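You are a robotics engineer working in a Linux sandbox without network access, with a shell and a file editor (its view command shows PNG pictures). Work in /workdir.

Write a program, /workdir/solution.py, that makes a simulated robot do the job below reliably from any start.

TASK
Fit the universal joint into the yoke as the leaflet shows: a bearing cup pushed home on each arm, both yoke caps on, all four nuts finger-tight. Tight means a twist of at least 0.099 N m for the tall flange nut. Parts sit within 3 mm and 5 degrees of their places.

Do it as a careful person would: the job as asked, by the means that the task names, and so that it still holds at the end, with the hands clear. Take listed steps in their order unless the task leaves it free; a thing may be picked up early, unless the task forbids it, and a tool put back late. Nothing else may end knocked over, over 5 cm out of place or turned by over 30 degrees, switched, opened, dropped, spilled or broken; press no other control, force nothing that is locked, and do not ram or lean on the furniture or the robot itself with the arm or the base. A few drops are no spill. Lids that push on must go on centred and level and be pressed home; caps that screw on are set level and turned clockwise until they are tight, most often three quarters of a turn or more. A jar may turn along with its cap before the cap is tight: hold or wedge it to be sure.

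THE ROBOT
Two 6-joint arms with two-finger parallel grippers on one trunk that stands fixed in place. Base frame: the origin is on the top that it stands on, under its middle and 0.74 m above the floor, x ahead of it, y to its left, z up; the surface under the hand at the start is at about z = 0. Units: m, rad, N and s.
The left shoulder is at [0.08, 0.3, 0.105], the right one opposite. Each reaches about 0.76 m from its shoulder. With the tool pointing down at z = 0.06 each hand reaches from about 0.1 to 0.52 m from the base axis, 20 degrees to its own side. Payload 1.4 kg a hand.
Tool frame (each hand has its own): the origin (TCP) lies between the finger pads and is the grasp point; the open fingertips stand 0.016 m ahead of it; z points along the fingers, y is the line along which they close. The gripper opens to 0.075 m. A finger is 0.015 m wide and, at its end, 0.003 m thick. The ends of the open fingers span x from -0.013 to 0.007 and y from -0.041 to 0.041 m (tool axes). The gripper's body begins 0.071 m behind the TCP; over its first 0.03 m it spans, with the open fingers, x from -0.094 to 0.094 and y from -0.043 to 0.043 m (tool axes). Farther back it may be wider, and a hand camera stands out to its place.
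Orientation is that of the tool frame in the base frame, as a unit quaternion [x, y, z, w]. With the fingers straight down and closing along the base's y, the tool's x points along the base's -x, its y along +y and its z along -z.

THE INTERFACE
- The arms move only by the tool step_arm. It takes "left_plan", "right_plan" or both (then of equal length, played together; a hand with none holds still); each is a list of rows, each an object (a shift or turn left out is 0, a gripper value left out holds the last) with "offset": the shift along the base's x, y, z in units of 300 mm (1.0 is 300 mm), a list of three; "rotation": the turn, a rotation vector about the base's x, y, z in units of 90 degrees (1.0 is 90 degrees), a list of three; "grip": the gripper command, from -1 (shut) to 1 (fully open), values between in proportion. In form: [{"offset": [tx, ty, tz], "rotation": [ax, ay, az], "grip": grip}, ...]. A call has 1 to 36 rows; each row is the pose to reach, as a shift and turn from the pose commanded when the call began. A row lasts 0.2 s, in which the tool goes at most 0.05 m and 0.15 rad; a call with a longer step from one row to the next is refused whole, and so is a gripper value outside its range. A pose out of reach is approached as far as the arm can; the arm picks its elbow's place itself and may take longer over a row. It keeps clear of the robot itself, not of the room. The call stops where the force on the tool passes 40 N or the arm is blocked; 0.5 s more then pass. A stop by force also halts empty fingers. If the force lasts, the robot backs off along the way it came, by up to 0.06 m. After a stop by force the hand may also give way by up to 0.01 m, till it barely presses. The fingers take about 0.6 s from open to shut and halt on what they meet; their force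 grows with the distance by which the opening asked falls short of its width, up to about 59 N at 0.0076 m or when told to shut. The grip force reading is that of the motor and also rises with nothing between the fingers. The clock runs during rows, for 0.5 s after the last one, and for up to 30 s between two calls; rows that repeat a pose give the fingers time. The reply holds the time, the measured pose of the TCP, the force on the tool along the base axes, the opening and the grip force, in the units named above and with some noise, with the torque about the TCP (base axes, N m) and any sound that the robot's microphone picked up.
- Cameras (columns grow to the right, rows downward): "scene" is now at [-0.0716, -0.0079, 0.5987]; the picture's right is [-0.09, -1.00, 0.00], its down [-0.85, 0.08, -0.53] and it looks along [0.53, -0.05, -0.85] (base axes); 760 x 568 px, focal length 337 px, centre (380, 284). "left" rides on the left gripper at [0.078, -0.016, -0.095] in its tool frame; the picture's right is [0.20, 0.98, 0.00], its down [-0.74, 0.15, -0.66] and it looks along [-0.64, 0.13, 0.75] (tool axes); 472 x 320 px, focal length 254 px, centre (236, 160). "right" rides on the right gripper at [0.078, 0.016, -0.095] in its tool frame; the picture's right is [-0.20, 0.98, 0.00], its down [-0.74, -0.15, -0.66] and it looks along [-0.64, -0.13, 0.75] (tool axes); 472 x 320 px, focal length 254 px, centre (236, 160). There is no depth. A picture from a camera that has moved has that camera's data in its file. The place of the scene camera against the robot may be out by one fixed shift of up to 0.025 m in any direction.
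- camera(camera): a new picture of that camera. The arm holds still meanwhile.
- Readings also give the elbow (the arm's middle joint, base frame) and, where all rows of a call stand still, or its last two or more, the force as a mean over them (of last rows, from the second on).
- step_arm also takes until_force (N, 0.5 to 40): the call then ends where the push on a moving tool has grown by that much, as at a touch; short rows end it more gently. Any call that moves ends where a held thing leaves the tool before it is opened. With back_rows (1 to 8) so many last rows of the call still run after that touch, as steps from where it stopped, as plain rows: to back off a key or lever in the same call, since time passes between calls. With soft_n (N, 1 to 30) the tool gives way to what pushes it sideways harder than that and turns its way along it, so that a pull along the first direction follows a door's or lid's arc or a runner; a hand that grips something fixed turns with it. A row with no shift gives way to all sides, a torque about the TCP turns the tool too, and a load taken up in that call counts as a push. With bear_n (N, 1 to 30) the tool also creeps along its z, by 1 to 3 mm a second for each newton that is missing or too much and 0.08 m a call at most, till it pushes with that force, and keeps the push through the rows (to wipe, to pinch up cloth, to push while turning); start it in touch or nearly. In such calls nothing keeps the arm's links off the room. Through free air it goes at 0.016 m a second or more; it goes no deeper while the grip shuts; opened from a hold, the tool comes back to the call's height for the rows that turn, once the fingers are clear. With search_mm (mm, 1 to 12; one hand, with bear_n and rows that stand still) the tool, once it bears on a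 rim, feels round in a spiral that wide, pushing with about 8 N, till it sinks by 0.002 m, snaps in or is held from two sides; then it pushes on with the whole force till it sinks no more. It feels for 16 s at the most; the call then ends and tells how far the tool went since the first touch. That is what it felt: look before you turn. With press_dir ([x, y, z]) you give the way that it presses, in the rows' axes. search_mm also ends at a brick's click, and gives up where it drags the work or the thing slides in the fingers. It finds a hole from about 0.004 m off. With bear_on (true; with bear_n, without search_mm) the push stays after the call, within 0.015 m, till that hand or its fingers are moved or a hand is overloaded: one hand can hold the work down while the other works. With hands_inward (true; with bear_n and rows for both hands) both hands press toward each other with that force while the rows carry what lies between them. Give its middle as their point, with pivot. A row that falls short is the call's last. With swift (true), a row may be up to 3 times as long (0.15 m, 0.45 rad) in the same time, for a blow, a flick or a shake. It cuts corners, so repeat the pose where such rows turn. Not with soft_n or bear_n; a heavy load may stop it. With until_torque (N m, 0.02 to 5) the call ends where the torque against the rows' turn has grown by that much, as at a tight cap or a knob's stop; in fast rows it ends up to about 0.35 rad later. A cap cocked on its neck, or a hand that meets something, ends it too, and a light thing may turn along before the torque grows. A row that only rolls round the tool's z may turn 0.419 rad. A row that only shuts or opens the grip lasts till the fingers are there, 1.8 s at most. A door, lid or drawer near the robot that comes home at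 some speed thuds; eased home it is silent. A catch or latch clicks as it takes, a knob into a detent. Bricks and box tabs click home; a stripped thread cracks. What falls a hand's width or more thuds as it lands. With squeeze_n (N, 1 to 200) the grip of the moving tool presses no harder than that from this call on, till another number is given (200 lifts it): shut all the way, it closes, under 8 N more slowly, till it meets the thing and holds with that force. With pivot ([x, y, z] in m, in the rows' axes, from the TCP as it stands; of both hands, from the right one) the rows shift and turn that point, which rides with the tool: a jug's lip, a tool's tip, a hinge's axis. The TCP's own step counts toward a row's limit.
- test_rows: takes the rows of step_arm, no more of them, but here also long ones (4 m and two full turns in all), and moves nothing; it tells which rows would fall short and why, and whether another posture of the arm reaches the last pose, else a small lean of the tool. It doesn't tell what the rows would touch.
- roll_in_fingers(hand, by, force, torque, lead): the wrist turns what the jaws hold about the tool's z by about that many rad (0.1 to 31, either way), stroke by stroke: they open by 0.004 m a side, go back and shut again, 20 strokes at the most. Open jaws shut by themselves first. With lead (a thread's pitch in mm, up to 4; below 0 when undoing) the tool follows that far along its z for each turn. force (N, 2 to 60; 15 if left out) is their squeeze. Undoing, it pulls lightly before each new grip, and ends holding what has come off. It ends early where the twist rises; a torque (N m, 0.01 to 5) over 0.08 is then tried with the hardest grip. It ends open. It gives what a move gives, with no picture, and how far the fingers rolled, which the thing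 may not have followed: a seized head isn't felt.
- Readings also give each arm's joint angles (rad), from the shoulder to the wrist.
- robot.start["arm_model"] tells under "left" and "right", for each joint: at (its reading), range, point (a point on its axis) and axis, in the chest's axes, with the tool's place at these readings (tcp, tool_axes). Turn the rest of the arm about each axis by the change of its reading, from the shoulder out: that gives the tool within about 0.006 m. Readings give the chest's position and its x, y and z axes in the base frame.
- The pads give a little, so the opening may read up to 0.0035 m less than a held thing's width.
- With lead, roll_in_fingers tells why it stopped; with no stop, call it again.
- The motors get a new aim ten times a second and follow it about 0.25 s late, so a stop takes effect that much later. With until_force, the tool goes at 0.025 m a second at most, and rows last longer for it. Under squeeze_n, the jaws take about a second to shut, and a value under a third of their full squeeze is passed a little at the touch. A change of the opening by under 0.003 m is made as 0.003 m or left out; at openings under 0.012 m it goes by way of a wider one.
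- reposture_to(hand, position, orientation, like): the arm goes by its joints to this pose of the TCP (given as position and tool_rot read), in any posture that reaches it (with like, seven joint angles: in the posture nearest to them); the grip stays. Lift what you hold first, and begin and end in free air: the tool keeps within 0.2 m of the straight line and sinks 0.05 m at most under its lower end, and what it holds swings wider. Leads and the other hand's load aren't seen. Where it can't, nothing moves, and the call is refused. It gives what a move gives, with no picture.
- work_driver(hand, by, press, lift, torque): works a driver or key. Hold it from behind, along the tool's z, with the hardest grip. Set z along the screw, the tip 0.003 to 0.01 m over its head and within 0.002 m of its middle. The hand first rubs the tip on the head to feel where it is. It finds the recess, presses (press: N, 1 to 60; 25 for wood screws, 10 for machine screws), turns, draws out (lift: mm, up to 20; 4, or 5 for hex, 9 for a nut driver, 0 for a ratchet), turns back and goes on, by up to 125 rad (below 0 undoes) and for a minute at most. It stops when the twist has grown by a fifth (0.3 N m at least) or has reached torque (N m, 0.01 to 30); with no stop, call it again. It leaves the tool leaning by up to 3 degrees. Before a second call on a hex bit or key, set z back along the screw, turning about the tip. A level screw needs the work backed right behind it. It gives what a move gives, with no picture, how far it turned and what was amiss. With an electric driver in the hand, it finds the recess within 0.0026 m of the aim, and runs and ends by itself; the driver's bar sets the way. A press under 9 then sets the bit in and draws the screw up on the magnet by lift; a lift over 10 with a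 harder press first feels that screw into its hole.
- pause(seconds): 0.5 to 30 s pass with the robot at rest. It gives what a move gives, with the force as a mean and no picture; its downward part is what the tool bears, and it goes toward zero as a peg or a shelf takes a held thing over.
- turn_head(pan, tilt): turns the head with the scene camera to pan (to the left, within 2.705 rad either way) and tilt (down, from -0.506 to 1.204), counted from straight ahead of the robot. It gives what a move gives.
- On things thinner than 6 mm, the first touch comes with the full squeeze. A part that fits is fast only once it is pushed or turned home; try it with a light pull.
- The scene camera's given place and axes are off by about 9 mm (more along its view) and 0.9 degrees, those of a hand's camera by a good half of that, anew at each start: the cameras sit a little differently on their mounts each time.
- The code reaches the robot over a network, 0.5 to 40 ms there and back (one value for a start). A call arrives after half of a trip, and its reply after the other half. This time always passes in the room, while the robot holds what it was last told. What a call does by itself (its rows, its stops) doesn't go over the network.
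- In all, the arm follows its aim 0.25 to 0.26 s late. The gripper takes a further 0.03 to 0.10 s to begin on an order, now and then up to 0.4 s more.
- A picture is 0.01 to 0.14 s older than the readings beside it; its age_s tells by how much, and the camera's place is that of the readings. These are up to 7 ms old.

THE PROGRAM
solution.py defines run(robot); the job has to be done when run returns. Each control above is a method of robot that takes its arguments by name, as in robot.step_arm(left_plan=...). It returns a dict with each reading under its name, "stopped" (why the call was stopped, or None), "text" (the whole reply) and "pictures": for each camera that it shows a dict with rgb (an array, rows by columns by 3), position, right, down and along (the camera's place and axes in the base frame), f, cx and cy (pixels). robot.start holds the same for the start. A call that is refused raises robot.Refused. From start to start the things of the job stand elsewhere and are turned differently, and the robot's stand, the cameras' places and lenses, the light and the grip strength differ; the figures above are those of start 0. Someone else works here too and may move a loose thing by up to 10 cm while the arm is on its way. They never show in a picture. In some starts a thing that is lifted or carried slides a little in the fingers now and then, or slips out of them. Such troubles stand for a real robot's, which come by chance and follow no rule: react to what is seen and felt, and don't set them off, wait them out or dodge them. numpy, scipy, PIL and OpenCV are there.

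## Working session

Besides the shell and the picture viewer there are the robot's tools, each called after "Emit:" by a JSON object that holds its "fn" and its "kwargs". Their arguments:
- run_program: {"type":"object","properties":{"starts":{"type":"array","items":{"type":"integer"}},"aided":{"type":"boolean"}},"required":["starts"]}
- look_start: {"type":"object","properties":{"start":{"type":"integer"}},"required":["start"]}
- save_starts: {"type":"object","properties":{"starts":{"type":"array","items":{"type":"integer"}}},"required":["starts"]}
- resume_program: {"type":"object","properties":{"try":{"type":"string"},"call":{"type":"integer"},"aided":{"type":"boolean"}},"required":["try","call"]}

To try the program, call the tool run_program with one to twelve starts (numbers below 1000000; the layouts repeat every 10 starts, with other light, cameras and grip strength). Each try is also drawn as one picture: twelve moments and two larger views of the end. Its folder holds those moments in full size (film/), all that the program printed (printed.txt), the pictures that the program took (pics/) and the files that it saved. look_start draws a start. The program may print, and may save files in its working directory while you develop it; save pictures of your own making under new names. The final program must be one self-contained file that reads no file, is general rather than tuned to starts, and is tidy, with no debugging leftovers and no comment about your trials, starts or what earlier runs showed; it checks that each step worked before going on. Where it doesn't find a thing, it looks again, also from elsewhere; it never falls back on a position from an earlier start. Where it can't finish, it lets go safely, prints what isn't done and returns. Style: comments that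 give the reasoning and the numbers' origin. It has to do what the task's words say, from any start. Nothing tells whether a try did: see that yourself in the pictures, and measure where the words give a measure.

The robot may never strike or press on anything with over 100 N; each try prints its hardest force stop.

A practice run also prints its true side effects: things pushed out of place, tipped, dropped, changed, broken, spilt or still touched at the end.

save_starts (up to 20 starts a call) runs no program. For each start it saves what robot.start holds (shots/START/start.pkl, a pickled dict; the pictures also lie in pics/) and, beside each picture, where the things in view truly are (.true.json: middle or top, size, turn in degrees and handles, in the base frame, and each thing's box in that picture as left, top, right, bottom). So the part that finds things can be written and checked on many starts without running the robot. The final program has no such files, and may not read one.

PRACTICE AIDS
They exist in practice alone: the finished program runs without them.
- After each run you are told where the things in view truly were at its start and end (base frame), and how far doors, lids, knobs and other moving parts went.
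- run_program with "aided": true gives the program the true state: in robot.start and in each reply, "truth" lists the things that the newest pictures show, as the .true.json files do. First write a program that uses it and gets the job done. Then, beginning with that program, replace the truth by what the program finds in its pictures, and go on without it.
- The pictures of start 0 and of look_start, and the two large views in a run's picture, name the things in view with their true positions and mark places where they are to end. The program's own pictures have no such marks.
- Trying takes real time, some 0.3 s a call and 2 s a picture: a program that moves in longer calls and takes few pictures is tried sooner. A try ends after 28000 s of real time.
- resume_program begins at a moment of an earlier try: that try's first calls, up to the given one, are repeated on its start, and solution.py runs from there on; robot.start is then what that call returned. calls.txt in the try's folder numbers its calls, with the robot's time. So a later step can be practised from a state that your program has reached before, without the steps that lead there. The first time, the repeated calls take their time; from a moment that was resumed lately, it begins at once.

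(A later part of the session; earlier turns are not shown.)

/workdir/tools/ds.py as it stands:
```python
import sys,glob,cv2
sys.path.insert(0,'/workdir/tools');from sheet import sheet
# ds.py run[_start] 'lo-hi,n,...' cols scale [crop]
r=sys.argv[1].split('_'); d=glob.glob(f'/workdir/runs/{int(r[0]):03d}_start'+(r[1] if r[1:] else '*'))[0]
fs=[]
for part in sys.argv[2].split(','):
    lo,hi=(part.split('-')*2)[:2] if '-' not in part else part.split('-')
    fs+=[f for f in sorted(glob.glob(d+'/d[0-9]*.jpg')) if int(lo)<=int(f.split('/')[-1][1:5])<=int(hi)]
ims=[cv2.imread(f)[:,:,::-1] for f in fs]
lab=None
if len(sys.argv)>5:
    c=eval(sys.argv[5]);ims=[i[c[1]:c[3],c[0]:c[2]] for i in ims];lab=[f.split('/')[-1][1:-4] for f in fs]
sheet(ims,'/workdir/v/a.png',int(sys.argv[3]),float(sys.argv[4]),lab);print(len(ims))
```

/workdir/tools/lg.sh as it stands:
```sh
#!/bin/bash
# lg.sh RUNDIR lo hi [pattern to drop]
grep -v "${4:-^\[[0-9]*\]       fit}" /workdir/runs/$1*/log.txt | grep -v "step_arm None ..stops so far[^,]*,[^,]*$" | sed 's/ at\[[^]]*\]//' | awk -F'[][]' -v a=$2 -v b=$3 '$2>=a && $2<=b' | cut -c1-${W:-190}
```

```bash
cd /workdir && python3 tools/ds.py 44_30 '312,316,328,343' 2 1 >/dev/null; W=200 tools/lg.sh 044_start30 268 420 | head -120
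```

```text
[268]    open_to 0.0750 ->  (0.0s) w=75.0 g=0.1 F=[0.4, -1.1, -0.2] M=[0.01, -0.01, 0.0]
[269]    travel ->  (0.4s) right miss[-1.4 -2.0 1.2 0.0 -0.1 0.4] q=[70 -6 108 77 15 -90] w=75.0 g=0.1 F=[0.0, -1.6, 1.2] M=[-0.03, 0.02, 0.0]
[270]       through 0.18 score 0.28 along 0.03
[270]    measure -> [251.0 -103.9 66.4 -0.1 -0.0 -134.2] (0.1s) off seat[0.1 0.3 0.1] truth [2 -1 -0] y135.0 t90
[270] > achieve the cup of the second free arm t=517.2 real=792
[270] > pick t=517.2 real=794
[270] > inspect [282.5 64.9 8.0] cup 1.0000 t=517.2 real=794
[270] > visit [282.5 64.9 8.0] t=517.2 real=794
[271]    travel ->  (0.1s) right miss[0.6 -1.5 -1.2 -0.2 -0.1 0.4] q=[74 12 111 37 16 -91] w=75.0 g=0.2 F=[0.2, 3.5, -0.1] M=[-0.06, 0.02, -0.01]
[272]    identify  [282.5 64.9 8.0] 1.0000 ->  (3.5s) 
[272] < inspect 
[272] > inspect [92.0 -216.0 8.0] cup 0.9950 t=521.9 real=802
[272] > visit [92.0 -216.0 8.0] t=521.9 real=802
[273]    travel ->  (0.2s) right miss[1.8 2.9 0.4 -0.1 -0.3 0.2] q=[89 1 124 78 11 28] w=75.0 g=0.0 F=[1.2, -1.1, 1.3] M=[-0.02, -0.04, 0.05]
[274]    identify  [92.0 -216.0 8.0] 0.9950 ->  (3.2s) 
[274] < inspect 
[274] > rescan [228.6 -127.6 0.0] t=531.3 real=816
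[276] > inspect [220.0 -77.9 8.0] cup 0.9900 t=535.8 real=820
[276] > visit [220.0 -77.9 8.0] t=535.8 real=820
[277]    travel ->  (0.3s) right miss[-4.0 -1.0 1.2 -0.2 0.2 -0.6] q=[74 18 98 75 11 -45] w=75.0 g=0.1 F=[-1.2, -2.0, -0.1] M=[-0.05, -0.01, -0.07]
[278]    identify  [227.5 -84.2 8.0] 0.9900 ->  (0.8s) 
[278] < inspect 
[278] > inspect [281.4 -277.2 8.0] cup 0.9850 t=542.2 real=828
[278] > visit [281.4 -277.2 8.0] t=542.2 real=828
[279]    travel ->  (0.2s) right miss[1.5 0.5 0.9 -0.6 0.0 0.1] q=[18 -4 118 66 1 -42] w=75.0 g=0.1 F=[-0.1, 0.7, 1.1] M=[-0.03, 0.01, -0.02]
[280]    identify  [265.1 -299.8 8.0] 0.9850 ->  (2.8s) 
[280] < inspect 
[280] > inspect [410.0 320.4 8.0] cup 0.9800 t=548.8 real=838
[280] > visit [410.0 320.4 8.0] t=548.8 real=838
[280] < inspect 
[280] > inspect [167.9 149.1 8.0] cup 0.9750 t=548.8 real=839
[280] > visit [167.9 149.1 8.0] t=548.8 real=839
[281]    travel ->  (0.5s) right miss[0.7 -1.8 -2.6 -0.1 0.9 -0.1] q=[85 22 93 46 4 -75] w=75.0 g=0.0 F=[0.1, -4.3, -0.8] M=[0.01, 0.09, 0.01]
[282]    identify  [173.0 164.2 8.0] 0.9750 -> cap[176.9 157.6 9.5 0.0 0.0 165.8] truth [2 -5 1] y166.0 t0 (3.2s) 
[282] < inspect 
[282] > rescan [228.6 -127.6 0.0] t=557.0 real=854
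[284] > inspect [231.3 -200.0 8.0] cup 0.9700 t=561.4 real=860
[284] > visit [231.3 -200.0 8.0] t=561.4 real=860
[285]    travel ->  (0.2s) right miss[-0.6 2.6 1.9 -0.1 -0.1 0.8] q=[32 -22 131 61 -11 -48] w=75.0 g=0.1 F=[0.5, 0.7, 1.8] M=[0.0, 0.09, 0.02]
[286]    identify  [231.3 -200.0 8.0] 0.9700 ->  (3.2s) 
[286] < inspect 
[286] > inspect [274.0 -292.5 8.0] cup 0.9650 t=565.9 real=869
[286] > visit [274.0 -292.5 8.0] t=565.9 real=869
[287]    travel ->  (0.2s) right miss[-0.5 -0.9 -0.8 0.5 0.8 -0.1] q=[8 -11 124 68 14 88] w=75.0 g=0.0 F=[0.0, -0.5, -0.2] M=[0.07, 0.06, 0.04]
[288]    identify  [284.5 -283.0 8.0] 0.9650 ->  (3.4s) 
[288] < inspect 
[288] > inspect [212.1 79.9 8.0] cup 0.9600 t=575.6 real=885
[288] > visit [212.1 79.9 8.0] t=575.6 real=885
[289]    travel ->  (0.3s) right miss[0.1 -2.4 0.2 -0.3 -0.3 -1.0] q=[52 16 104 45 -19 78] w=75.0 g=0.1 F=[-1.2, -0.7, 1.0] M=[-0.05, 0.0, -0.02]
[290]    identify  [223.3 86.4 8.0] 0.9600 -> cap[217.4 83.9 9.5 0.0 0.0 84.4] truth [3 -2 1] y-96.0 t0 (2.9s) 
[290] < inspect 
[290] > inspect [239.0 -86.3 8.0] cup 0.9550 t=583.3 real=896
[290] > visit [239.0 -86.3 8.0] t=583.3 real=896
[291]    travel ->  (0.1s) right miss[1.6 4.2 1.0 0.6 0.0 0.7] q=[49 -23 119 65 -1 88] w=75.0 g=0.1 F=[0.7, 0.9, 0.9] M=[0.04, -0.01, 0.03]
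[292]    identify  [248.0 -97.4 8.0] 0.9550 ->  (1.0s) 
[292] < inspect 
[292] > rescan [228.6 -127.6 0.0] t=589.2 real=904
[294] > inspect [319.7 -134.2 8.0] cup 0.9500 t=591.6 real=908
[294] > visit [319.7 -134.2 8.0] t=591.6 real=908
[295]    travel ->  (0.2s) right miss[-1.9 -3.6 -1.1 -0.6 0.3 -0.3] q=[9 5 117 52 -23 53] w=75.0 g=0.2 F=[-3.6, 0.5, -0.5] M=[-0.04, 0.02, 0.0]
[296]    identify  [305.3 -128.7 8.0] 0.9500 ->  (2.8s) 
[296] < inspect 
[296] > inspect [336.4 -245.6 8.0] cup 0.9450 t=595.9 real=918
[296] > visit [336.4 -245.6 8.0] t=595.9 real=918
[297]    travel ->  (0.1s) right miss[2.7 2.7 0.4 0.7 -0.4 0.1] q=[7 11 102 66 -1 47] w=75.0 g=0.0 F=[-2.1, 0.2, 0.1] M=[0.07, -0.04, -0.01]
[298]    identify  [338.0 -248.0 8.0] 0.9450 ->  (3.6s) 
[298] < inspect 
[298] > inspect [44.0 -216.0 8.0] cup 0.9400 t=601.0 real=927
[298] > visit [44.0 -216.0 8.0] t=601.0 real=927
[299]    travel ->  (0.4s) right miss[-1.0 -1.7 -0.2 0.2 -0.7 -0.1] q=[92 -2 125 79 -10 -27] w=75.0 g=0.0 F=[0.6, -0.7, 1.3] M=[-0.05, -0.04, 0.0]
[300]    identify  [44.0 -216.0 8.0] 0.9400 -> cap[62.3 -217.6 8.0 0.6 -127.0 -127.0] truth [158 300 2] y-96.0 t0 (3.4s) 
[300] < inspect 
[300] > inspect [158.9 -100.6 8.0] cup 0.9350 t=611.5 real=943
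[300] > visit [158.9 -100.6 8.0] t=611.5 real=943
[301]    travel ->  (0.2s) right miss[-1.2 -0.3 -0.5 -0.1 0.4 0.2] q=[78 -10 123 67 -0 -82] w=75.0 g=0.0 F=[-1.5, -2.7, -0.4] M=[0.0, -0.06, -0.02]
[302]    identify  [160.4 -97.8 8.0] 0.9350 ->  (1.5s) 
[302] < inspect 
[302] > rescan [228.6 -127.6 0.0] t=618.9 real=953
[304] > inspect [160.4 -97.8 8.0] cup 0.9300 t=621.7 real=958
[304] > visit [160.4 -97.8 8.0] t=621.7 real=958
[305]    travel ->  (0.3s) right miss[-0.1 -0.1 -0.1 -0.3 0.3 0.6] q=[67 -33 140 51 13 81] w=75.0 g=0.0 F=[0.2, -1.5, 0.1] M=[0.0, 0.02, 0.04]
[306]    identify  [175.6 -78.0 8.0] 0.9300 ->  (3.3s) 
[306] < inspect 
[306] > inspect [175.6 -78.0 8.0] cup 0.9250 t=628.9 real=973
[306] > visit [175.6 -78.0 8.0] t=628.9 real=973
[307]    travel ->  (0.1s) right miss[1.2 0.2 -0.6 -0.2 -0.6 0.1] q=[57 -2 109 74 1 97] w=75.0 g=0.0 F=[-2.4, -3.3, -1.1] M=[0.0, -0.06, 0.02]
[308]    identify  [178.4 -78.1 8.0] 0.9250 ->  (3.1s) 
[308] < inspect 
[308] > inspect [178.4 -78.1 8.0] cup 0.9200 t=634.8 real=986
[308] > visit [178.4 -78.1 8.0] t=634.8 real=986
[309]    travel ->  (0.1s) right miss[-0.2 -0.2 0.9 -0.5 0.0 -0.8] q=[62 -22 116 73 -4 -17] w=75.0 g=0.0 F=[0.5, 1.5, 1.8] M=[-0.05, -0.02, -0.07]
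[310]    identify  [178.4 -78.1 8.0] 0.9200 ->  (2.2s) 
[310] < inspect 
[310] > inspect [406.0 -307.0 8.0] cup 0.9150 t=643.4 real=999
[310] > visit [406.0 -307.0 8.0] t=643.4 real=999
[311]    travel ->  (0.1s) right miss[2.7 1.8 -0.7 0.5 -0.1 0.4] q=[4 27 82 72 -1 -17] w=75.0 g=0.1 F=[-5.1, -0.9, -1.0] M=[0.03, -0.03, 0.04]
[312]    identify  [432.3 -322.3 8.0] 0.9150 ->  (3.1s) 
[312] < inspect 
[312] > rescan [228.6 -127.6 0.0] t=649.2 real=1014
[314] > inspect [434.8 -332.7 8.0] cup 0.9100 t=653.5 real=1019
[314] > visit [434.8 -332.7 8.0] t=653.5 real=1019
[315]    travel ->  (0.1s) right miss[-3.9 -1.2 -0.8 0.1 0.0 -0.3] q=[3 18 93 69 -0 -96] w=75.0 g=0.0 F=[4.6, 0.5, 0.7] M=[0.0, 0.02, -0.05]
[316]    identify  [428.0 -320.0 8.0] 0.9100 ->  (3.6s) 
[316] < inspect 
[316] > inspect [238.4 -98.6 8.0] cup 0.9050 t=657.0 real=1029
[316] > visit [238.4 -98.6 8.0] t=657.0 real=1029
[317]    travel ->  (0.2s) right miss[0.1 -0.6 1.3 -0.4 -0.6 0.6] q=[14 4 115 69 -41 -36] w=75.0 g=0.0 F=[-4.5, 0.0, -1.8] M=[0.0, 0.0, 0.0]
[318]    identify  [238.4 -98.6 8.0] 0.9050 ->  (0.5s) 
[318] < inspect 
[318] > inspect [284.0 -88.0 8.0] cup 0.9000 t=665.7 real=1038
[318] > visit [284.0 -88.0 8.0] t=665.7 real=1038
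[319]    travel ->  (0.1s) right miss[0.9 0.5 1.6 0.9 -0.1 -0.4] q=[28 32 81 79 -23 8] w=75.0 g=0.0 F=[-4.3, -2.7, -1.4] M=[0.02, -0.05, 0.01]
[320]    identify  [296.0 -116.0 8.0] 0.9000 ->  (2.9s) 
[320] < inspect 
[320] > inspect [389.7 -46.9 8.0] cup 0.8950 t=670.4 real=1050
[320] > visit [389.7 -46.9 8.0] t=670.4 real=1050
[321]    travel ->  (0.1s) right miss[-0.8 0.5 -2.5 -0.2 1.0 0.1] q=[27 23 90 53 -14 48] w=75.0 g=0.0 F=[2.0, 1.0, -0.4] M=[0.02, 0.03, 0.06]
[322]    identify  [390.9 -51.7 8.0] 0.8950 -> nut[387.5 -52.6 6.5 0.0 0.0 3.0] truth [1 1 0] y90.0 t0 (2.9s) 
[322] < inspect 
[322] > rescan [228.6 -127.6 0.0] t=676.1 real=1069
```

View /workdir/v/a.png

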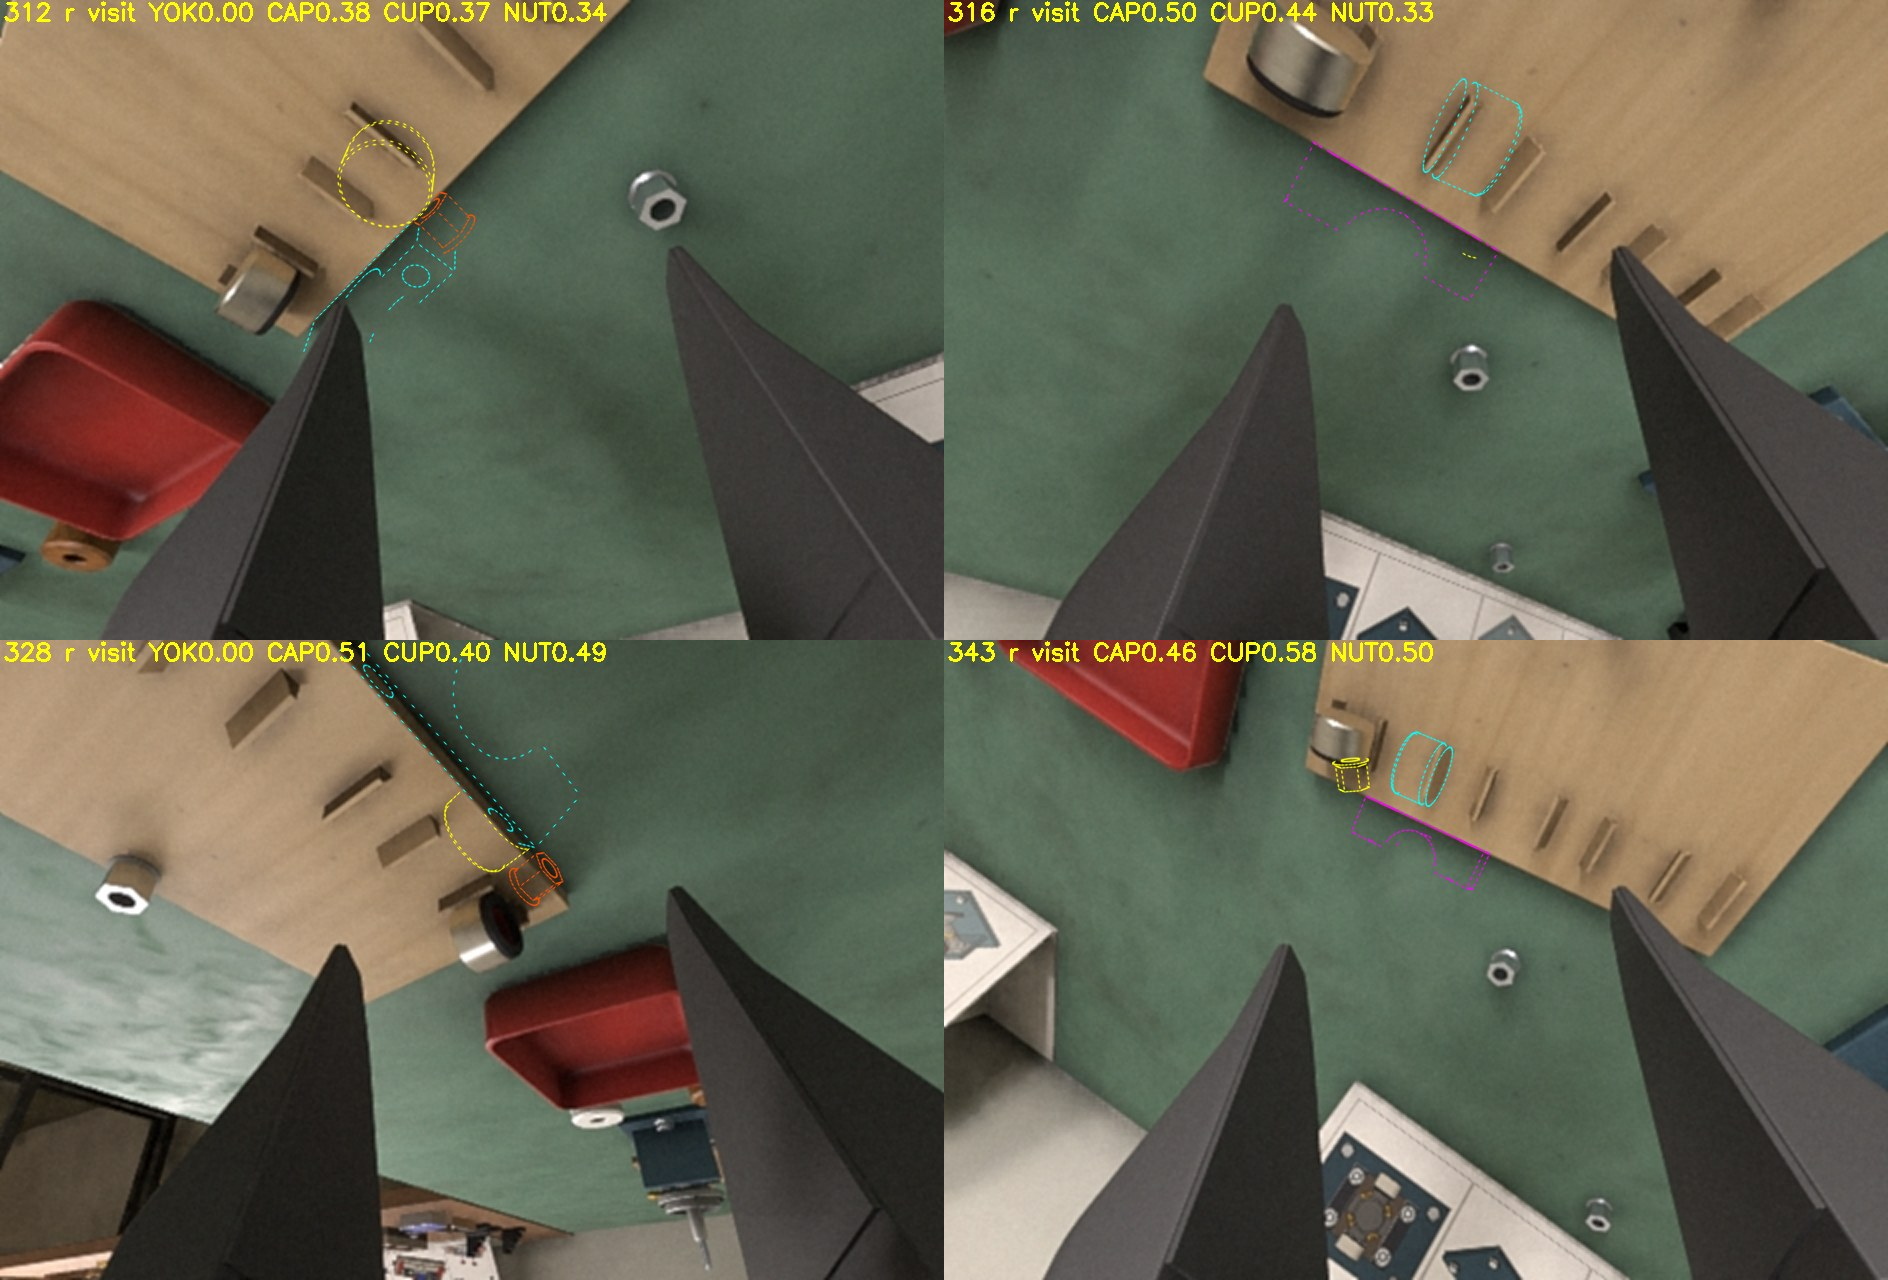

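```bash
cd /workdir && nproc && free -g | head -2 && cat tools/env.py tools/sub.py && cat src/job.py
```

```text
2
               total        used        free      shared  buff/cache   available
Mem:               3           0           3           0           0           3
import sys,pickle,json,time,glob;sys.path.insert(0,'/workdir/tools')
from sheet import sheet
import os
for _m in ('geo','parts','vision','kinds','arm','bench','plan','scout','job','draw'):
    if os.path.exists(f'/workdir/src/{_m}.py'): exec(compile(open(f'/workdir/src/{_m}.py').read(),f'/workdir/src/{_m}.py','exec'))
np.set_printoptions(linewidth=200,suppress=True)
def sub(path,*pairs):
    s=open('/workdir/src/'+path+'.py').read()
    for a,b in pairs:
        assert s.count(a)==1,(path,a,s.count(a))
        s=s.replace(a,b)
    open('/workdir/src/'+path+'.py','w').write(s)
def between(path,start,end,new):
    s=open('/workdir/src/'+path+'.py').read(); assert s.count(start)==1,(start,s.count(start))
    a=s.index(start); b=s.index(end,a+1) if end else len(s)
    open('/workdir/src/'+path+'.py','w').write(s[:a]+new+s[b:])


# ---------------------------------------------------------------- the job

NUT_HOME = 91.5 * MM        # the height of a nut's middle when it is down on the cap
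NEARLY_HOME = NUT_HOME + 3 * MM     # pictures give that height to 1.5 mm; a crossed thread would jam 6 mm up
PITCH = 1.25 * MM           # of the M8 studs
TIGHT = 0.15                # N m at which a stroke stops: half as much again as the task asks
ROUND_NUT = 0.022           # an opening that leaves 4 mm beside its corners
BEARING = 10                # N upward that tell of a touch; the joints' friction gives 3 that way
OVER_NUT = pose(0.014 * EZ)     # from a grip on a nut to where the tips are 6 mm above it


def plan_of_work(yoke):
    """The leaflet's steps: the spider, the cups in the saddles, the free cups, the caps, the nuts crosswise."""
    centre, circling, sideways = yoke @ AXIS, [1.5 * EX, 1.5 * EY], [2.7 * EY, 0 * EZ]
    yield Goal("the spider", SPIDERS, centre, EZ, lead=15, catch=2, shorts=[0], sway=circling)
    for k, arm in zip((0, 2, 1, 3), ("first saddle", "second saddle", "first free arm", "second free arm")):
        seat = centre @ spin(k * 90 * DEG * EZ) @ lying_at(32.3 * MM * EX, math.pi)
        catch, shorts = (8, [0, 3, 6]) if k % 2 else (10, [0, 3, 6, 9])
        yield Goal(f"the cup of the {arm}", CUPS, seat, -EX, lead=20, catch=catch, shorts=shorts, sway=sideways)
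    for side, name in ((1, "first"), (-1, "second")):
        seat = centre @ lying_at(np.array([side * STUD_X, 0, CAP_HEIGHT / 2]) * MM, math.pi / 2)
        yield Goal(f"the {name} cap", CAPS, seat, EZ, lead=35, catch=12, shorts=[0, 3, 6], sway=circling)
    for a, b, name in ((1, 1, "first"), (-1, -1, "second"), (1, -1, "third"), (-1, 1, "fourth")):
        seat = yoke @ pose(np.array([a * STUD_X, b * STUD_Y, STUD_TOP + 2]) * MM)      # where its thread takes
        yield Goal(f"the {name} nut", NUTS, seat, EZ, lead=8, catch=2.5, shorts=[0], sway=circling)


def in_pads(planned, place, share=1.0):
    """Between the pads a part can only slide and turn in their plane."""
    return nudged(planned, share * gap(planned, place) * [1, 0, 1, 0, 1, 0])


def apart(A, B, lever):
    """How far two poses differ, with a turn counted at the end of a lever."""
    return size(gap(A, B) * [1, 1, 1, lever, lever, lever])


class Fitter(Scout):
    """Brings the parts to their places."""

    def __init__(self, robot):
        super().__init__(robot)
        self.goals, self.steps, self.goal, self.planner = [], [], None, None
        self.hint = None        # near where the next part is to be looked for
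        self.taken = None       # the held part's pose in the hand when it was gripped, or when it last slid
        self.misfits = 0        # how often it would not go in

    # ---- measuring

    @property
    def seat(self):
        """A cup's place follows the spider, which has a millimetre of play; in a saddle it follows half way."""
        goal, spider = self.goal, self.goals[0]
        if goal.kind is not CUPS:
            return goal.seat
        on_arm = spider.thing.place @ inverse(spider.seat) @ goal.seat
        in_saddle = abs(goal.seat[:3, 0] @ self.bench.yoke[:3, 0]) > 0.5
        place = goal.seat[:3, 3] + (on_arm - goal.seat)[:3, 3] * [1, 1, 0] * (0.5 if in_saddle else 1.0) + 0.3 * MM * EZ
        return pose(place, goal.seat[:3, :3] if in_saddle else lying_at(place, heading(on_arm[:3, 0]))[:3, :3])

    @property
    def way_out(self):
        return self.seat[:3, :3] @ self.goal.way_out

    def standing_out(self, place):
        return float((place - self.seat)[:3, 3] @ self.way_out)

    def follow_spider(self, picture):
        spider = self.goals[0]
        if self.goal.kind is CUPS and picture.tied:
            match = picture.fit(single(SPIDER), spider.thing.place, spider.seat, belief([1, 1, 0.3], [0.5, 0.5, 3]),
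                                self.bench.assembly(spider.thing) + self.carried(picture))
            if match.share > 0.45 and match.count > 50:
                spider.thing.place = match.place

    def spider_is_askew(self):
        """Till a cup holds it, a push on its arm may turn it. At 3.5 degrees the arm's chamfer misses a cup in the saddle."""
        spider = self.goals[0]
        return self.goal.kind is CUPS and len(self.bench.fitted) == 1 and abs(gap(spider.seat, spider.thing.place)[5]) > 3.5 * DEG

    def measure(self, picture, distances):
        """The pose of a part that is on its way in, about so far from its seat; None if it isn't there."""
        goal, seat, along = self.goal, self.seat, np.abs(self.goal.way_out)
        pieces, others = single(goal.kind.shape), self.bench.assembly(goal.thing)
        firmness = belief(0.7 + 3 * along, 2 + 10 * along * (goal.kind is NUTS), seat[:3, :3])
        turns = (-20, 0, 20) if goal.kind is NUTS else (0,)
        starts = [seat @ pose(goal.way_out * distance) @ spin(angle * DEG * EZ) for distance in distances for angle in turns]
        matches = [picture.fit(pieces, start, start, firmness, others, reaches=(3, 2, 2))
                   for _, start in picture.search(pieces, starts, 2, others)[:3]]
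        match = max(matches, key=lambda one: one.share, default=None)
        if match is None or match.count < 30:
            return None
        score = picture.slide(picture.template(pieces, match.place, others), 0)[0]
        merit = match.share - picture.shows_through(goal.kind.shape, match.place, others) + 2 * score
        return match.place if merit > 0.45 else None

    def check(self):
        """Look where the part truly is; gives how far it stands out. One that is not there is to be found anew."""
        goal, point, self.visits = self.goal, self.seat[:3, 3], []
        lowest = NUT_HOME - point[2] if goal.kind is NUTS else 0
        for _ in range(4):
            picture = self.visit(point + 0.012 * EZ, goal.thing, self.way_out)
            if picture is None or not picture.tied:
                continue
            self.follow_spider(picture)
            place = self.measure(picture, np.arange(lowest, goal.lead, 1.5 * MM))
            if place is not None:
                goal.thing.place = place
                return self.standing_out(place)
        self.bench.fitted.remove(goal.thing)
        goal.thing, goal.pushes = None, 0
        self.lose_track(point)
        raise Trouble(f"{goal.name} is not in its place")

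    def lose_track(self, point, radius=0.14):
        """Someone may have moved a part by 0.1 m, or it may have rolled."""
        self.hint = point * [1, 1, 0]
        self.forget(point, radius)

    def confirm(self, picture, thing):
        """From over a part it shows best which way round it lies."""
        seen = None if thing is self.goal.rejected else self.bench.identify(picture, thing.place[:3, 3])
        if seen is None or size((seen.place - thing.place)[:2, 3]) > 0.015:
            return
        if seen.kind is not thing.kind or min(apart(thing.place, seen.place @ S, 0.03) for S in seen.kind.symmetries) > 0.025:
            self.bench.loose.remove(thing)
            self.bench.enter(seen)
            raise Trouble(f"the {thing.kind.name} does not lie as it seemed to")

    def relocate(self, picture, thing, place, radius):
        """A loose part's pose as this picture has it, if it lies within so many metres of where it seemed to."""
        merit, match = self.bench.locate(picture, thing.kind, place, radius, spread=0.7 * radius / MM, tries=3)
        if merit < 0.7:
            self.lose_track(thing.place[:3, 3])
            self.bench.chart(picture)
            raise Trouble(f"the {thing.kind.name} is no longer where it was")
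        thing.place = settled(match.place, thing.place)
        return match.place

    def watch(self):
        """A picture with a part in the hand: is it still there, and has it slid?

        Pictures tell little along the line of sight, so the pose at the grip keeps a pull on the estimate.
        """
        hand, held = self.busy, self.held
        picture = self.look(hand)
        if hand.width < 0.006:
            self.note_loss(picture.tool @ held.place)
            raise Trouble(f"the {held.kind.name} has slipped out of the fingers")
        pieces, others, axes = single(held.kind.shape), self.bench.assembly(), picture.tool[:3, :3]
        expected, firmness = picture.tool @ in_pads(self.taken, held.place, 0.6), belief([1.5, 0.3, 1.5], [0.7, 1.5, 0.7], axes)
        match = picture.fit(pieces, picture.tool @ held.place, expected, firmness, others)
        if match.share < 0.7:
            starts = [nudged(expected, np.r_[axes[:, 2] * z, axes[:, 1] * angle * DEG])
                      for z in (-0.004, 0, 0.004, 0.008) for angle in range(-60, 61, 10)]
            for _, start in picture.search(pieces, starts, 10, others, level=False)[:4]:
                start = picture.tool @ in_pads(self.taken, inverse(picture.tool) @ start)
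                other = picture.fit(pieces, start, start, firmness, others)
                match = other if other.share > match.share + 0.08 else match
        if held.kind is NUTS and match.share < 0.8:     # one that lay on its side may have its flange at the other end
            start = nudged(match.place, np.r_[0, 0, 0, math.pi * axes[:, 1]])
            other = picture.fit(pieces, start, start, firmness, others)
            match = other if other.share > max(0.8, match.share + 0.15) else match
        if match.share > 0.3:
            held.place = inverse(picture.tool) @ match.place
        if apart(self.taken, held.place, 0.025) > 0.004:
            self.taken = in_pads(self.taken, held.place)
        self.follow_spider(picture)
        return picture

    def note_loss(self, place):
        """A part that is lost close to its seat may have stayed in it."""
        kind, self.held = self.held.kind, None
        offset = (place - self.seat)[:3, 3]
        if size(np.cross(offset, self.way_out)) < 0.006 and size(offset) < self.goal.lead + 0.012:
            self.goal.thing = Thing(kind, self.seat)
            self.bench.fitted.append(self.goal.thing)
        else:
            self.lose_track(place[:3, 3])

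    # ---- taking

    def withdraw(self, hand, distance=0.025):
        """Out along the fingers as far as the arm lets it, and a little up."""
        place = hand.chain.tool(hand.aimed())
        for share in (1, 0.5):
            away = pose(0.003 * EZ) @ place @ pose(-share * distance * EZ)
            if hand.margin(hand.chain.solve(away)) > 0:
                hand.glide(away, pressing=True, rest=1)
                return

    def pick(self):
        thing = self.find(self.goal.kind, self.hint)
        choice = self.planner.pick(thing)
        if choice.cost > 2 * STOP_COST + 2:
            choice = self.planner.shove(thing, choice)
        hand, planned = choice.hand, thing.place
        if not np.isfinite(choice.cost):
            if thing is self.goal.rejected:
                raise DeadEnd(f"the {thing.kind.name} can't be taken out again")
            self.bench.loose.remove(thing)
            self.inspect(thing.place[:3, 3], thing.kind)        # from another side more of its surroundings may show
            raise Trouble(f"there is no way to take the {thing.kind.name}")
        if not hand.calibrated:
            self.planner = None
            return self.calibrate(hand)
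        if choice.grasp is None:
            return self.shove(thing, choice)
        self.go(hand, HOVER @ thing.place @ choice.grasp, min(choice.width + self.goal.spare(thing), OPENING))
        picture = self.look(hand)
        self.confirm(picture, thing)
        place = self.relocate(picture, thing, planned, 0.02)
        if apart(planned, thing.place, 0.03) > 0.008:
            return self.bench.clear_round(thing)        # the grasp is to be chosen anew
        for height in (0.012, 0, 0, 0, 0, 0):
            if hand.glide(pose(height * EZ) @ place @ choice.grasp, pace=0.01) or hand.reading("ft_force")[2] > BEARING:
                self.withdraw(hand)
                raise Trouble("the hand met something")
            place = self.relocate(self.look(hand), thing, place, 0.004)
            miss = (inverse(hand.place) @ place @ choice.grasp)[:3, 3]
            if size(miss * [1, 0.4, 1]) < 0.9 * MM:     # along y the pads centre the part
                break
        self.grip(hand, thing, choice.width)
        self.taken, self.misfits = in_pads(inverse(choice.grasp), inverse(hand.place) @ place), 0
        self.held = Thing(thing.kind, self.taken)
        self.bench.loose.remove(thing)
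        hand.glide(HOVER @ hand.place, pace=0.008)

    def shove(self, thing, choice):
        """Push a part into the open, slowly so that it does not roll on; there it is looked for anew."""
        hand = choice.hand
        self.go(hand, HOVER @ choice.place, 0.0)
        self.look(hand)
        self.lose_track(thing.place[:3, 3] + choice.short / 2, SHOVE)
        ending = (hand.glide(choice.place, pace=0.008) or hand.glide(pose(choice.short) @ choice.place, pace=0.004, pressing=True)
                  or hand.glide(pose(0.9 * choice.short) @ choice.place, pressing=True, rest=0))
        hand.glide(HOVER @ hand.place, pressing=True)
        if ending:
            raise Trouble(ending)
        self.inspect(thing.place[:3, 3] + choice.short, thing.kind)

    def grip(self, hand, thing, width):
        """At 30 N the pads give by 0.3 to 1 mm. A wider reading means that they hold more, such as a cup's cradle."""
        hand.open_to(0, squeeze_n=30)
        if not -3.5 * MM < hand.width - width < (0 if thing.kind is CUPS else 2.2 * MM):
            hand.open_to(min(width + self.goal.spare(thing), OPENING))
            self.withdraw(hand)
            self.lose_track(thing.place[:3, 3])
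            raise Trouble(f"the fingers did not close on the {thing.kind.name} as they should")
        if thing.kind is not NUTS:
            hand.open_to(0, squeeze_n=50)

    # ---- putting

    def let_go(self, spare):
        """The wrist is soft and would spring up, so first the part's weight is handed over to what it rests on."""
        hand = self.busy
        hand.press(hand.place, -self.held.kind.weight * EZ)
        thing, self.held = Thing(self.held.kind, hand.place @ self.held.place), None
        hand.open_to(min(hand.width + spare + MM, OPENING))
        self.withdraw(hand)
        return thing

    def put(self, aside=False):
        """A part that twice would not go in is put down, to be looked at and taken anew."""
        self.watch()
        choice = self.planner.put(self.busy, inverse(self.held.place), self.busy.width + MM, aside or self.misfits > 1)
        if not np.isfinite(choice.cost):
            raise Trouble(f"there is no way to put the {self.held.kind.name} anywhere")
        (self.put_down if choice.short is None else self.insert)(choice)

    def has_slid(self, planned):
        return apart(planned, self.held.place, 0.025) > 0.003

    def put_down(self, choice):
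        hand, planned = self.busy, self.held.place
        self.go(hand, HOVER @ choice.place @ inverse(planned))
        self.watch()
        if self.has_slid(planned):
            return
        lowest = carry(choice.place, self.held.kind.shape.corners)[:, 2].min()
        for height in (0.006, -1.5 * MM):       # a little into the bench, so that it is sure to be down
            if hand.glide(pose((height - lowest) * EZ) @ choice.place @ inverse(self.held.place), pace=0.008):
                hand.glide(HOVER @ hand.place)
                raise Trouble(f"the {self.held.kind.name} did not come down as it should")
        thing = self.let_go(SPARE)
        thing.place = thing.kind.at_rest(thing.place)
        self.bench.enter(thing)
        self.hint = thing.place[:3, 3]

    def holding(self, choice, distance, aside):
        """The tool's pose with the part so far out of its seat, and a little aside."""
        return pose(self.way_out * distance + aside) @ self.seat @ choice.place @ inverse(self.held.place)

    def insert(self, choice):
        """Line the part up just outside its place and work it in. 

        If it stays on a rim, it most likely sits nearer to the camera than it seems to, or farther from it.
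        """
        goal, hand, planned = self.goal, self.busy, self.held.place
        self.go(hand, self.holding(choice, goal.lead + 0.008, 0))
        sight = np.cross(self.way_out, np.cross(hand.place[:3, :3] @ SIGHT, self.way_out))
        for aside in (np.outer([0, -1.6, 1.6, -3.2, 3.2], sight) + 0.7 * EZ) * MM:
            if self.spider_is_askew():
                self.misfits = 2
                raise Trouble("the spider has turned aside")
            if not self.line_up(choice, aside, planned):
                return
            if self.work_in(choice, aside) < goal.catch:
                goal.thing = self.let_go(SLACK)
                goal.thing.place = goal.thing.place @ inverse(choice.place)
                return self.bench.fitted.append(goal.thing)
            hand.glide(self.holding(choice, goal.lead + 0.007, aside), pace=0.008, pressing=True)
        self.misfits += 1
        raise Trouble(f"{goal.name} does not go in")

    def line_up(self, choice, aside, planned):
        """By sight, and along the way in, so that the joints' friction acts as it will later. False if the part slid."""
        tied = self.watch().tied
        for distance in (0.004, 0.002, 0, 0, 0):
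            if self.has_slid(planned):
                return False
            self.busy.glide(self.holding(choice, self.goal.lead + distance, aside), pace=0.008)
            picture = self.watch()
            tied |= picture.tied
            miss = gap(picture.tool @ self.held.place, self.holding(choice, self.goal.lead, aside) @ self.held.place)
            if distance == 0 and size(np.cross(miss[:3], self.way_out)) < 0.7 * MM and size(np.cross(miss[3:], self.way_out)) < 1.5 * DEG:
                break
        if not tied:
            self.misfits += 1
            raise Trouble("the yoke does not show from here")
        return True

    def work_in(self, choice, aside):
        """Sway the part in, step by step; gives how far it then stands out.

        The wrist yields 2 to 5 mm to a newton, so where the part lags, some force is added.
        """
        goal, out, force, stride = self.goal, self.goal.lead, 0, 6.5 * MM
        for step in range(10):
            target = max(out - stride, choice.short - 2 * MM)
            sway = goal.sway @ self.seat[:3, :3].T * (1 + force / 8)
            ending = self.busy.press(self.holding(choice, target, aside), -force * self.way_out, sway, pressing=step > 0)
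            before, out = out, self.standing_out(self.watch().tool @ self.held.place)
            stuck = before - out < MM or (not force and out - target > 2.5 * MM)
            if ending or out < min(choice.short + 1.2 * MM, goal.catch - 0.8 * MM) or (stuck and (out < goal.catch or force == 4)):
                break
            force += 2 * stuck
            stride = MM if stuck else before - out if force else max(6.5 * MM, goal.lead - out)
        return out

    # ---- bringing home

    def push(self, force):
        """Push the part in with the tips of the shut fingers."""
        goal, out = self.goal, self.way_out
        face = self.seat @ pose(goal.way_out * (goal.kind.shape.corners @ goal.way_out).max(),
                                turn(np.cross(goal.way_out, EX) * math.pi / 2))
        back = pose(out * (max(self.standing_out(goal.thing.place), 0) + 0.005))
        ends = face @ PUSHES
        best = cheapest(Choice(cost + 0.5 * (hand is not self.busy) + 2 * (not hand.calibrated), hand, place=end)
                        for hand in self.hands
                        for cost, end in zip(self.room.risk(hand, np.array([ends, back @ ends]), 0.0, goal.thing).max(0), ends))
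        hand = best.hand
        if not np.isfinite(best.cost):
            raise Trouble(f"the fingers can't get behind {goal.name}")
        if not hand.calibrated:
            return self.calibrate(hand)
        self.go(hand, pose(out * 0.004) @ back @ best.place, 0.0)
        self.look(hand)
        hand.glide(back @ best.place)
        if not hand.glide(best.place, pace=0.003, rest=0, pressing=True):
            hand.press(best.place, -out * force)
        hand.glide(back @ best.place, pace=0.005, rest=0, pressing=True)
        goal.pushes += 1
        goal.thing.place = self.seat

    def stroke(self, hand):
        """The cost, the start and the length (rad) of the longest clear clockwise stroke from a grip on two flats.

        The tips stand 1.7 mm below the nut's middle. Far out, the wrist's range calls for a little lean.
        """
        nut, angles, choices = self.goal.thing, np.arange(-12, 36) * 15 * DEG, []
        for pitch, cost in ((0, 0.0), (7 * DEG, 0.5)):
            grasp = pose(-1.7 * MM * EZ, hanging(0, pitch)) @ pose(-FINGER_SKIN[0] * EZ)
            tools = np.array([nut.place @ spin(-angle * EZ) @ grasp for angle in angles])
            risks = self.room.risk(hand, np.array([tools, OVER_NUT @ tools]), ROUND_NUT, nut).max(0)
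            choices += [Choice(cost + 0.3 * risks[first:last + 1].max() + 6 / (last - first), hand, place=tools[first],
                               short=angles[last] - angles[first])
                        for first in range(0, 24, 4) for last in range(first + 3, first + 16)]
        return cheapest(choices)

    def note_nut(self, place):
        """On its stud a nut has only a height and a yaw."""
        self.goal.thing.place = lying_at([*self.goal.seat[:2, 3], place[2, 3]], heading(place[:3, 0]))

    def poise(self, hand):
        """Turn the open fingers back above the nut, and look how it stands. Gives the next stroke."""
        nut, stroke = self.goal.thing, self.stroke(hand)
        if np.isfinite(stroke.cost):
            hand.roll(OVER_NUT @ stroke.place)
            match = self.look(hand).fit(single(NUT), nut.place, nut.place, belief([0.7, 0.7, 1.5], [1, 1, 10]), self.bench.assembly(nut))
            if match.share > 0.4:
                self.note_nut(match.place)
            stroke = self.stroke(hand)
        if not np.isfinite(stroke.cost):
            raise Trouble(f"there is no room to turn {self.goal.name}")
        return stroke

    def turn_nut(self, hand, stroke):
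        """One stroke, from above the nut to above it. Gives how far it went, and whether the torque stopped it."""
        nut, turned, ending = self.goal.thing, 0.0, None
        hand.glide(OVER_NUT @ stroke.place, stroke.place, pace=0.007)
        if size((hand.place - stroke.place)[:3, 3]) < 3.5 * MM:     # else a finger stands on the nut
            hand.open_to(0, squeeze_n=30)
        if 11.5 * MM < hand.width < 15.5 * MM:                      # 13 mm over the flats, 15 over the corners
            sinking, before = 0.8 * MM + stroke.short / (2 * math.pi) * PITCH, hand.joints[5]
            shares = [*np.linspace(0, 1, 1 + round(stroke.short / (15 * DEG)))[1:], 1]
            path = [hand.chain.solve(nudged(nut.place, -share * np.r_[sinking * EZ, stroke.short * EZ]) @ inverse(nut.place) @ stroke.place)
                    for share in shares]
            ending = hand.run(path, pressing=True, until_torque=TIGHT, swift=bool(nut.place[2, 3] > NEARLY_HOME))
            turned = abs(hand.joints[5] - before)
            self.note_nut(nudged(nut.place, -turned * np.r_[PITCH / (2 * math.pi) * EZ, EZ]))
        hand.open_to(ROUND_NUT)
        hand.run([hand.chain.solve(OVER_NUT @ hand.chain.tool(hand.aimed()))] * 2, pressing=True)
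        return turned, "torque" in (ending or "")

    def screw(self):
        """Turn the nut down stroke by stroke. It is tight when it is down and twice refuses the torque."""
        goal, nut = self.goal, self.goal.thing
        self.note_nut(nut.place)
        stroke = min(map(self.stroke, self.hands), key=lambda stroke: stroke.cost + (not stroke.hand.calibrated))
        hand, due, refusals, misses = stroke.hand, nut.place[2, 3], 0, 0
        if not np.isfinite(stroke.cost):
            raise Trouble(f"no hand can turn {goal.name}")
        if not hand.calibrated:
            return self.calibrate(hand)
        self.go(hand, OVER_NUT @ stroke.place, ROUND_NUT)
        stroke = self.poise(hand)
        while refusals < 2:
            if nut.place[2, 3] - due > 3 * MM or misses > 3:
                raise Trouble(f"{goal.name} does not follow the fingers")
            turned, refused = self.turn_nut(hand, stroke)
            refusals = refusals + 1 if refused and turned < 12 * DEG else int(refused)
            due, misses = due - turned / (2 * math.pi) * PITCH, misses + (turned < 30 * DEG and not refused)
            stroke = self.poise(hand)
        if nut.place[2, 3] > NEARLY_HOME:
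            raise Trouble(f"{goal.name} jams before it is down")
        self.settle(lying_at([*goal.seat[:2, 3], NUT_HOME], heading(nut.place[:3, 0])))

    def settle(self, place):
        self.goal.thing.place, self.goal.done = place, True
        self.bench.firm.append(self.goal.thing)

    def finish(self):
        goal, out = self.goal, self.check()
        if goal.kind is NUTS:
            self.screw()
        elif out < 1.5 * MM and goal.kind is CAPS:
            self.settle(goal.seat)
        elif out < 1.5 * MM and (goal.pushes or goal.kind is SPIDERS):
            goal.done = True
        elif goal.pushes < 5:
            self.push(8 + 4 * goal.pushes)
        else:
            raise DeadEnd(f"{goal.name} does not go home")

    # ---- the whole

    def achieve(self, goal):
        """Each step goes by what is in the hand and in the yoke, so after a trouble the work goes on from there."""
        self.goal, self.planner, self.hint = goal, None, self.bench.yoke[:3, 3]
        self.room.failures, self.room.stoppages, self.visits = [], [], []
        goal.done, troubles = False, 0
        for _ in range(70):
            try:
                if goal.thing:
                    self.finish()
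                elif self.spider_is_askew() and not self.held:
                    return self.take_back(self.goals[0])
                else:
                    self.planner = self.planner or Planner(self.room, goal, self.seat)
                    (self.put if self.held else self.pick)()
                if goal.done:
                    return
            except Trouble as trouble:
                print(f"Working on {goal.name}: {trouble}.")
                troubles, self.planner = troubles + 1, None
                if troubles > 15:
                    break
                if self.errand:
                    self.room.failures.append(self.errand)
        raise DeadEnd(f"{goal.name} takes too many steps")

    def take_back(self, goal):
        """Count a fitted part as loose, so that it is taken and set anew."""
        self.bench.fitted.remove(goal.thing)
        self.bench.loose.append(goal.thing)
        goal.rejected, goal.thing, goal.done = goal.thing, None, False
        self.steps.insert(0, goal)

    def work(self):
        """Work on one cup may shift another, so they are looked at again before the caps hide them, and at the end."""
        if self.bench is None:
            self.survey()
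            self.goals = list(plan_of_work(self.bench.yoke))
            self.steps = self.goals[:5] + self.goals[1:4] + self.goals[5:] + self.goals[3:5]
        for _ in range(len(self.steps) + 8):
            if self.steps:
                self.achieve(self.steps[0])
                self.steps = self.steps[self.steps[0].done:]

    def leave(self):
        """Put down what is in the hand, and get the hands clear."""
        for _ in range(6):
            try:
                if not self.held:
                    return self.park()
                self.planner = Planner(self.room, self.goal, self.seat)
                self.put(aside=True)
            except Trouble as trouble:
                print(f"Clearing up: {trouble}.")


def run(robot):
    fitter = Fitter(robot)
    try:
        fitter.work()
    except (Trouble, DeadEnd) as trouble:
        print(f"Stopped: {trouble}.")
    fitter.leave()
    missing = [goal.name for goal in fitter.goals if not goal.done] if fitter.goals else ["all of it"]
    print("Not done: " + ", ".join(missing) + "." if missing else "The joint is fitted and the nuts are tight.")
```

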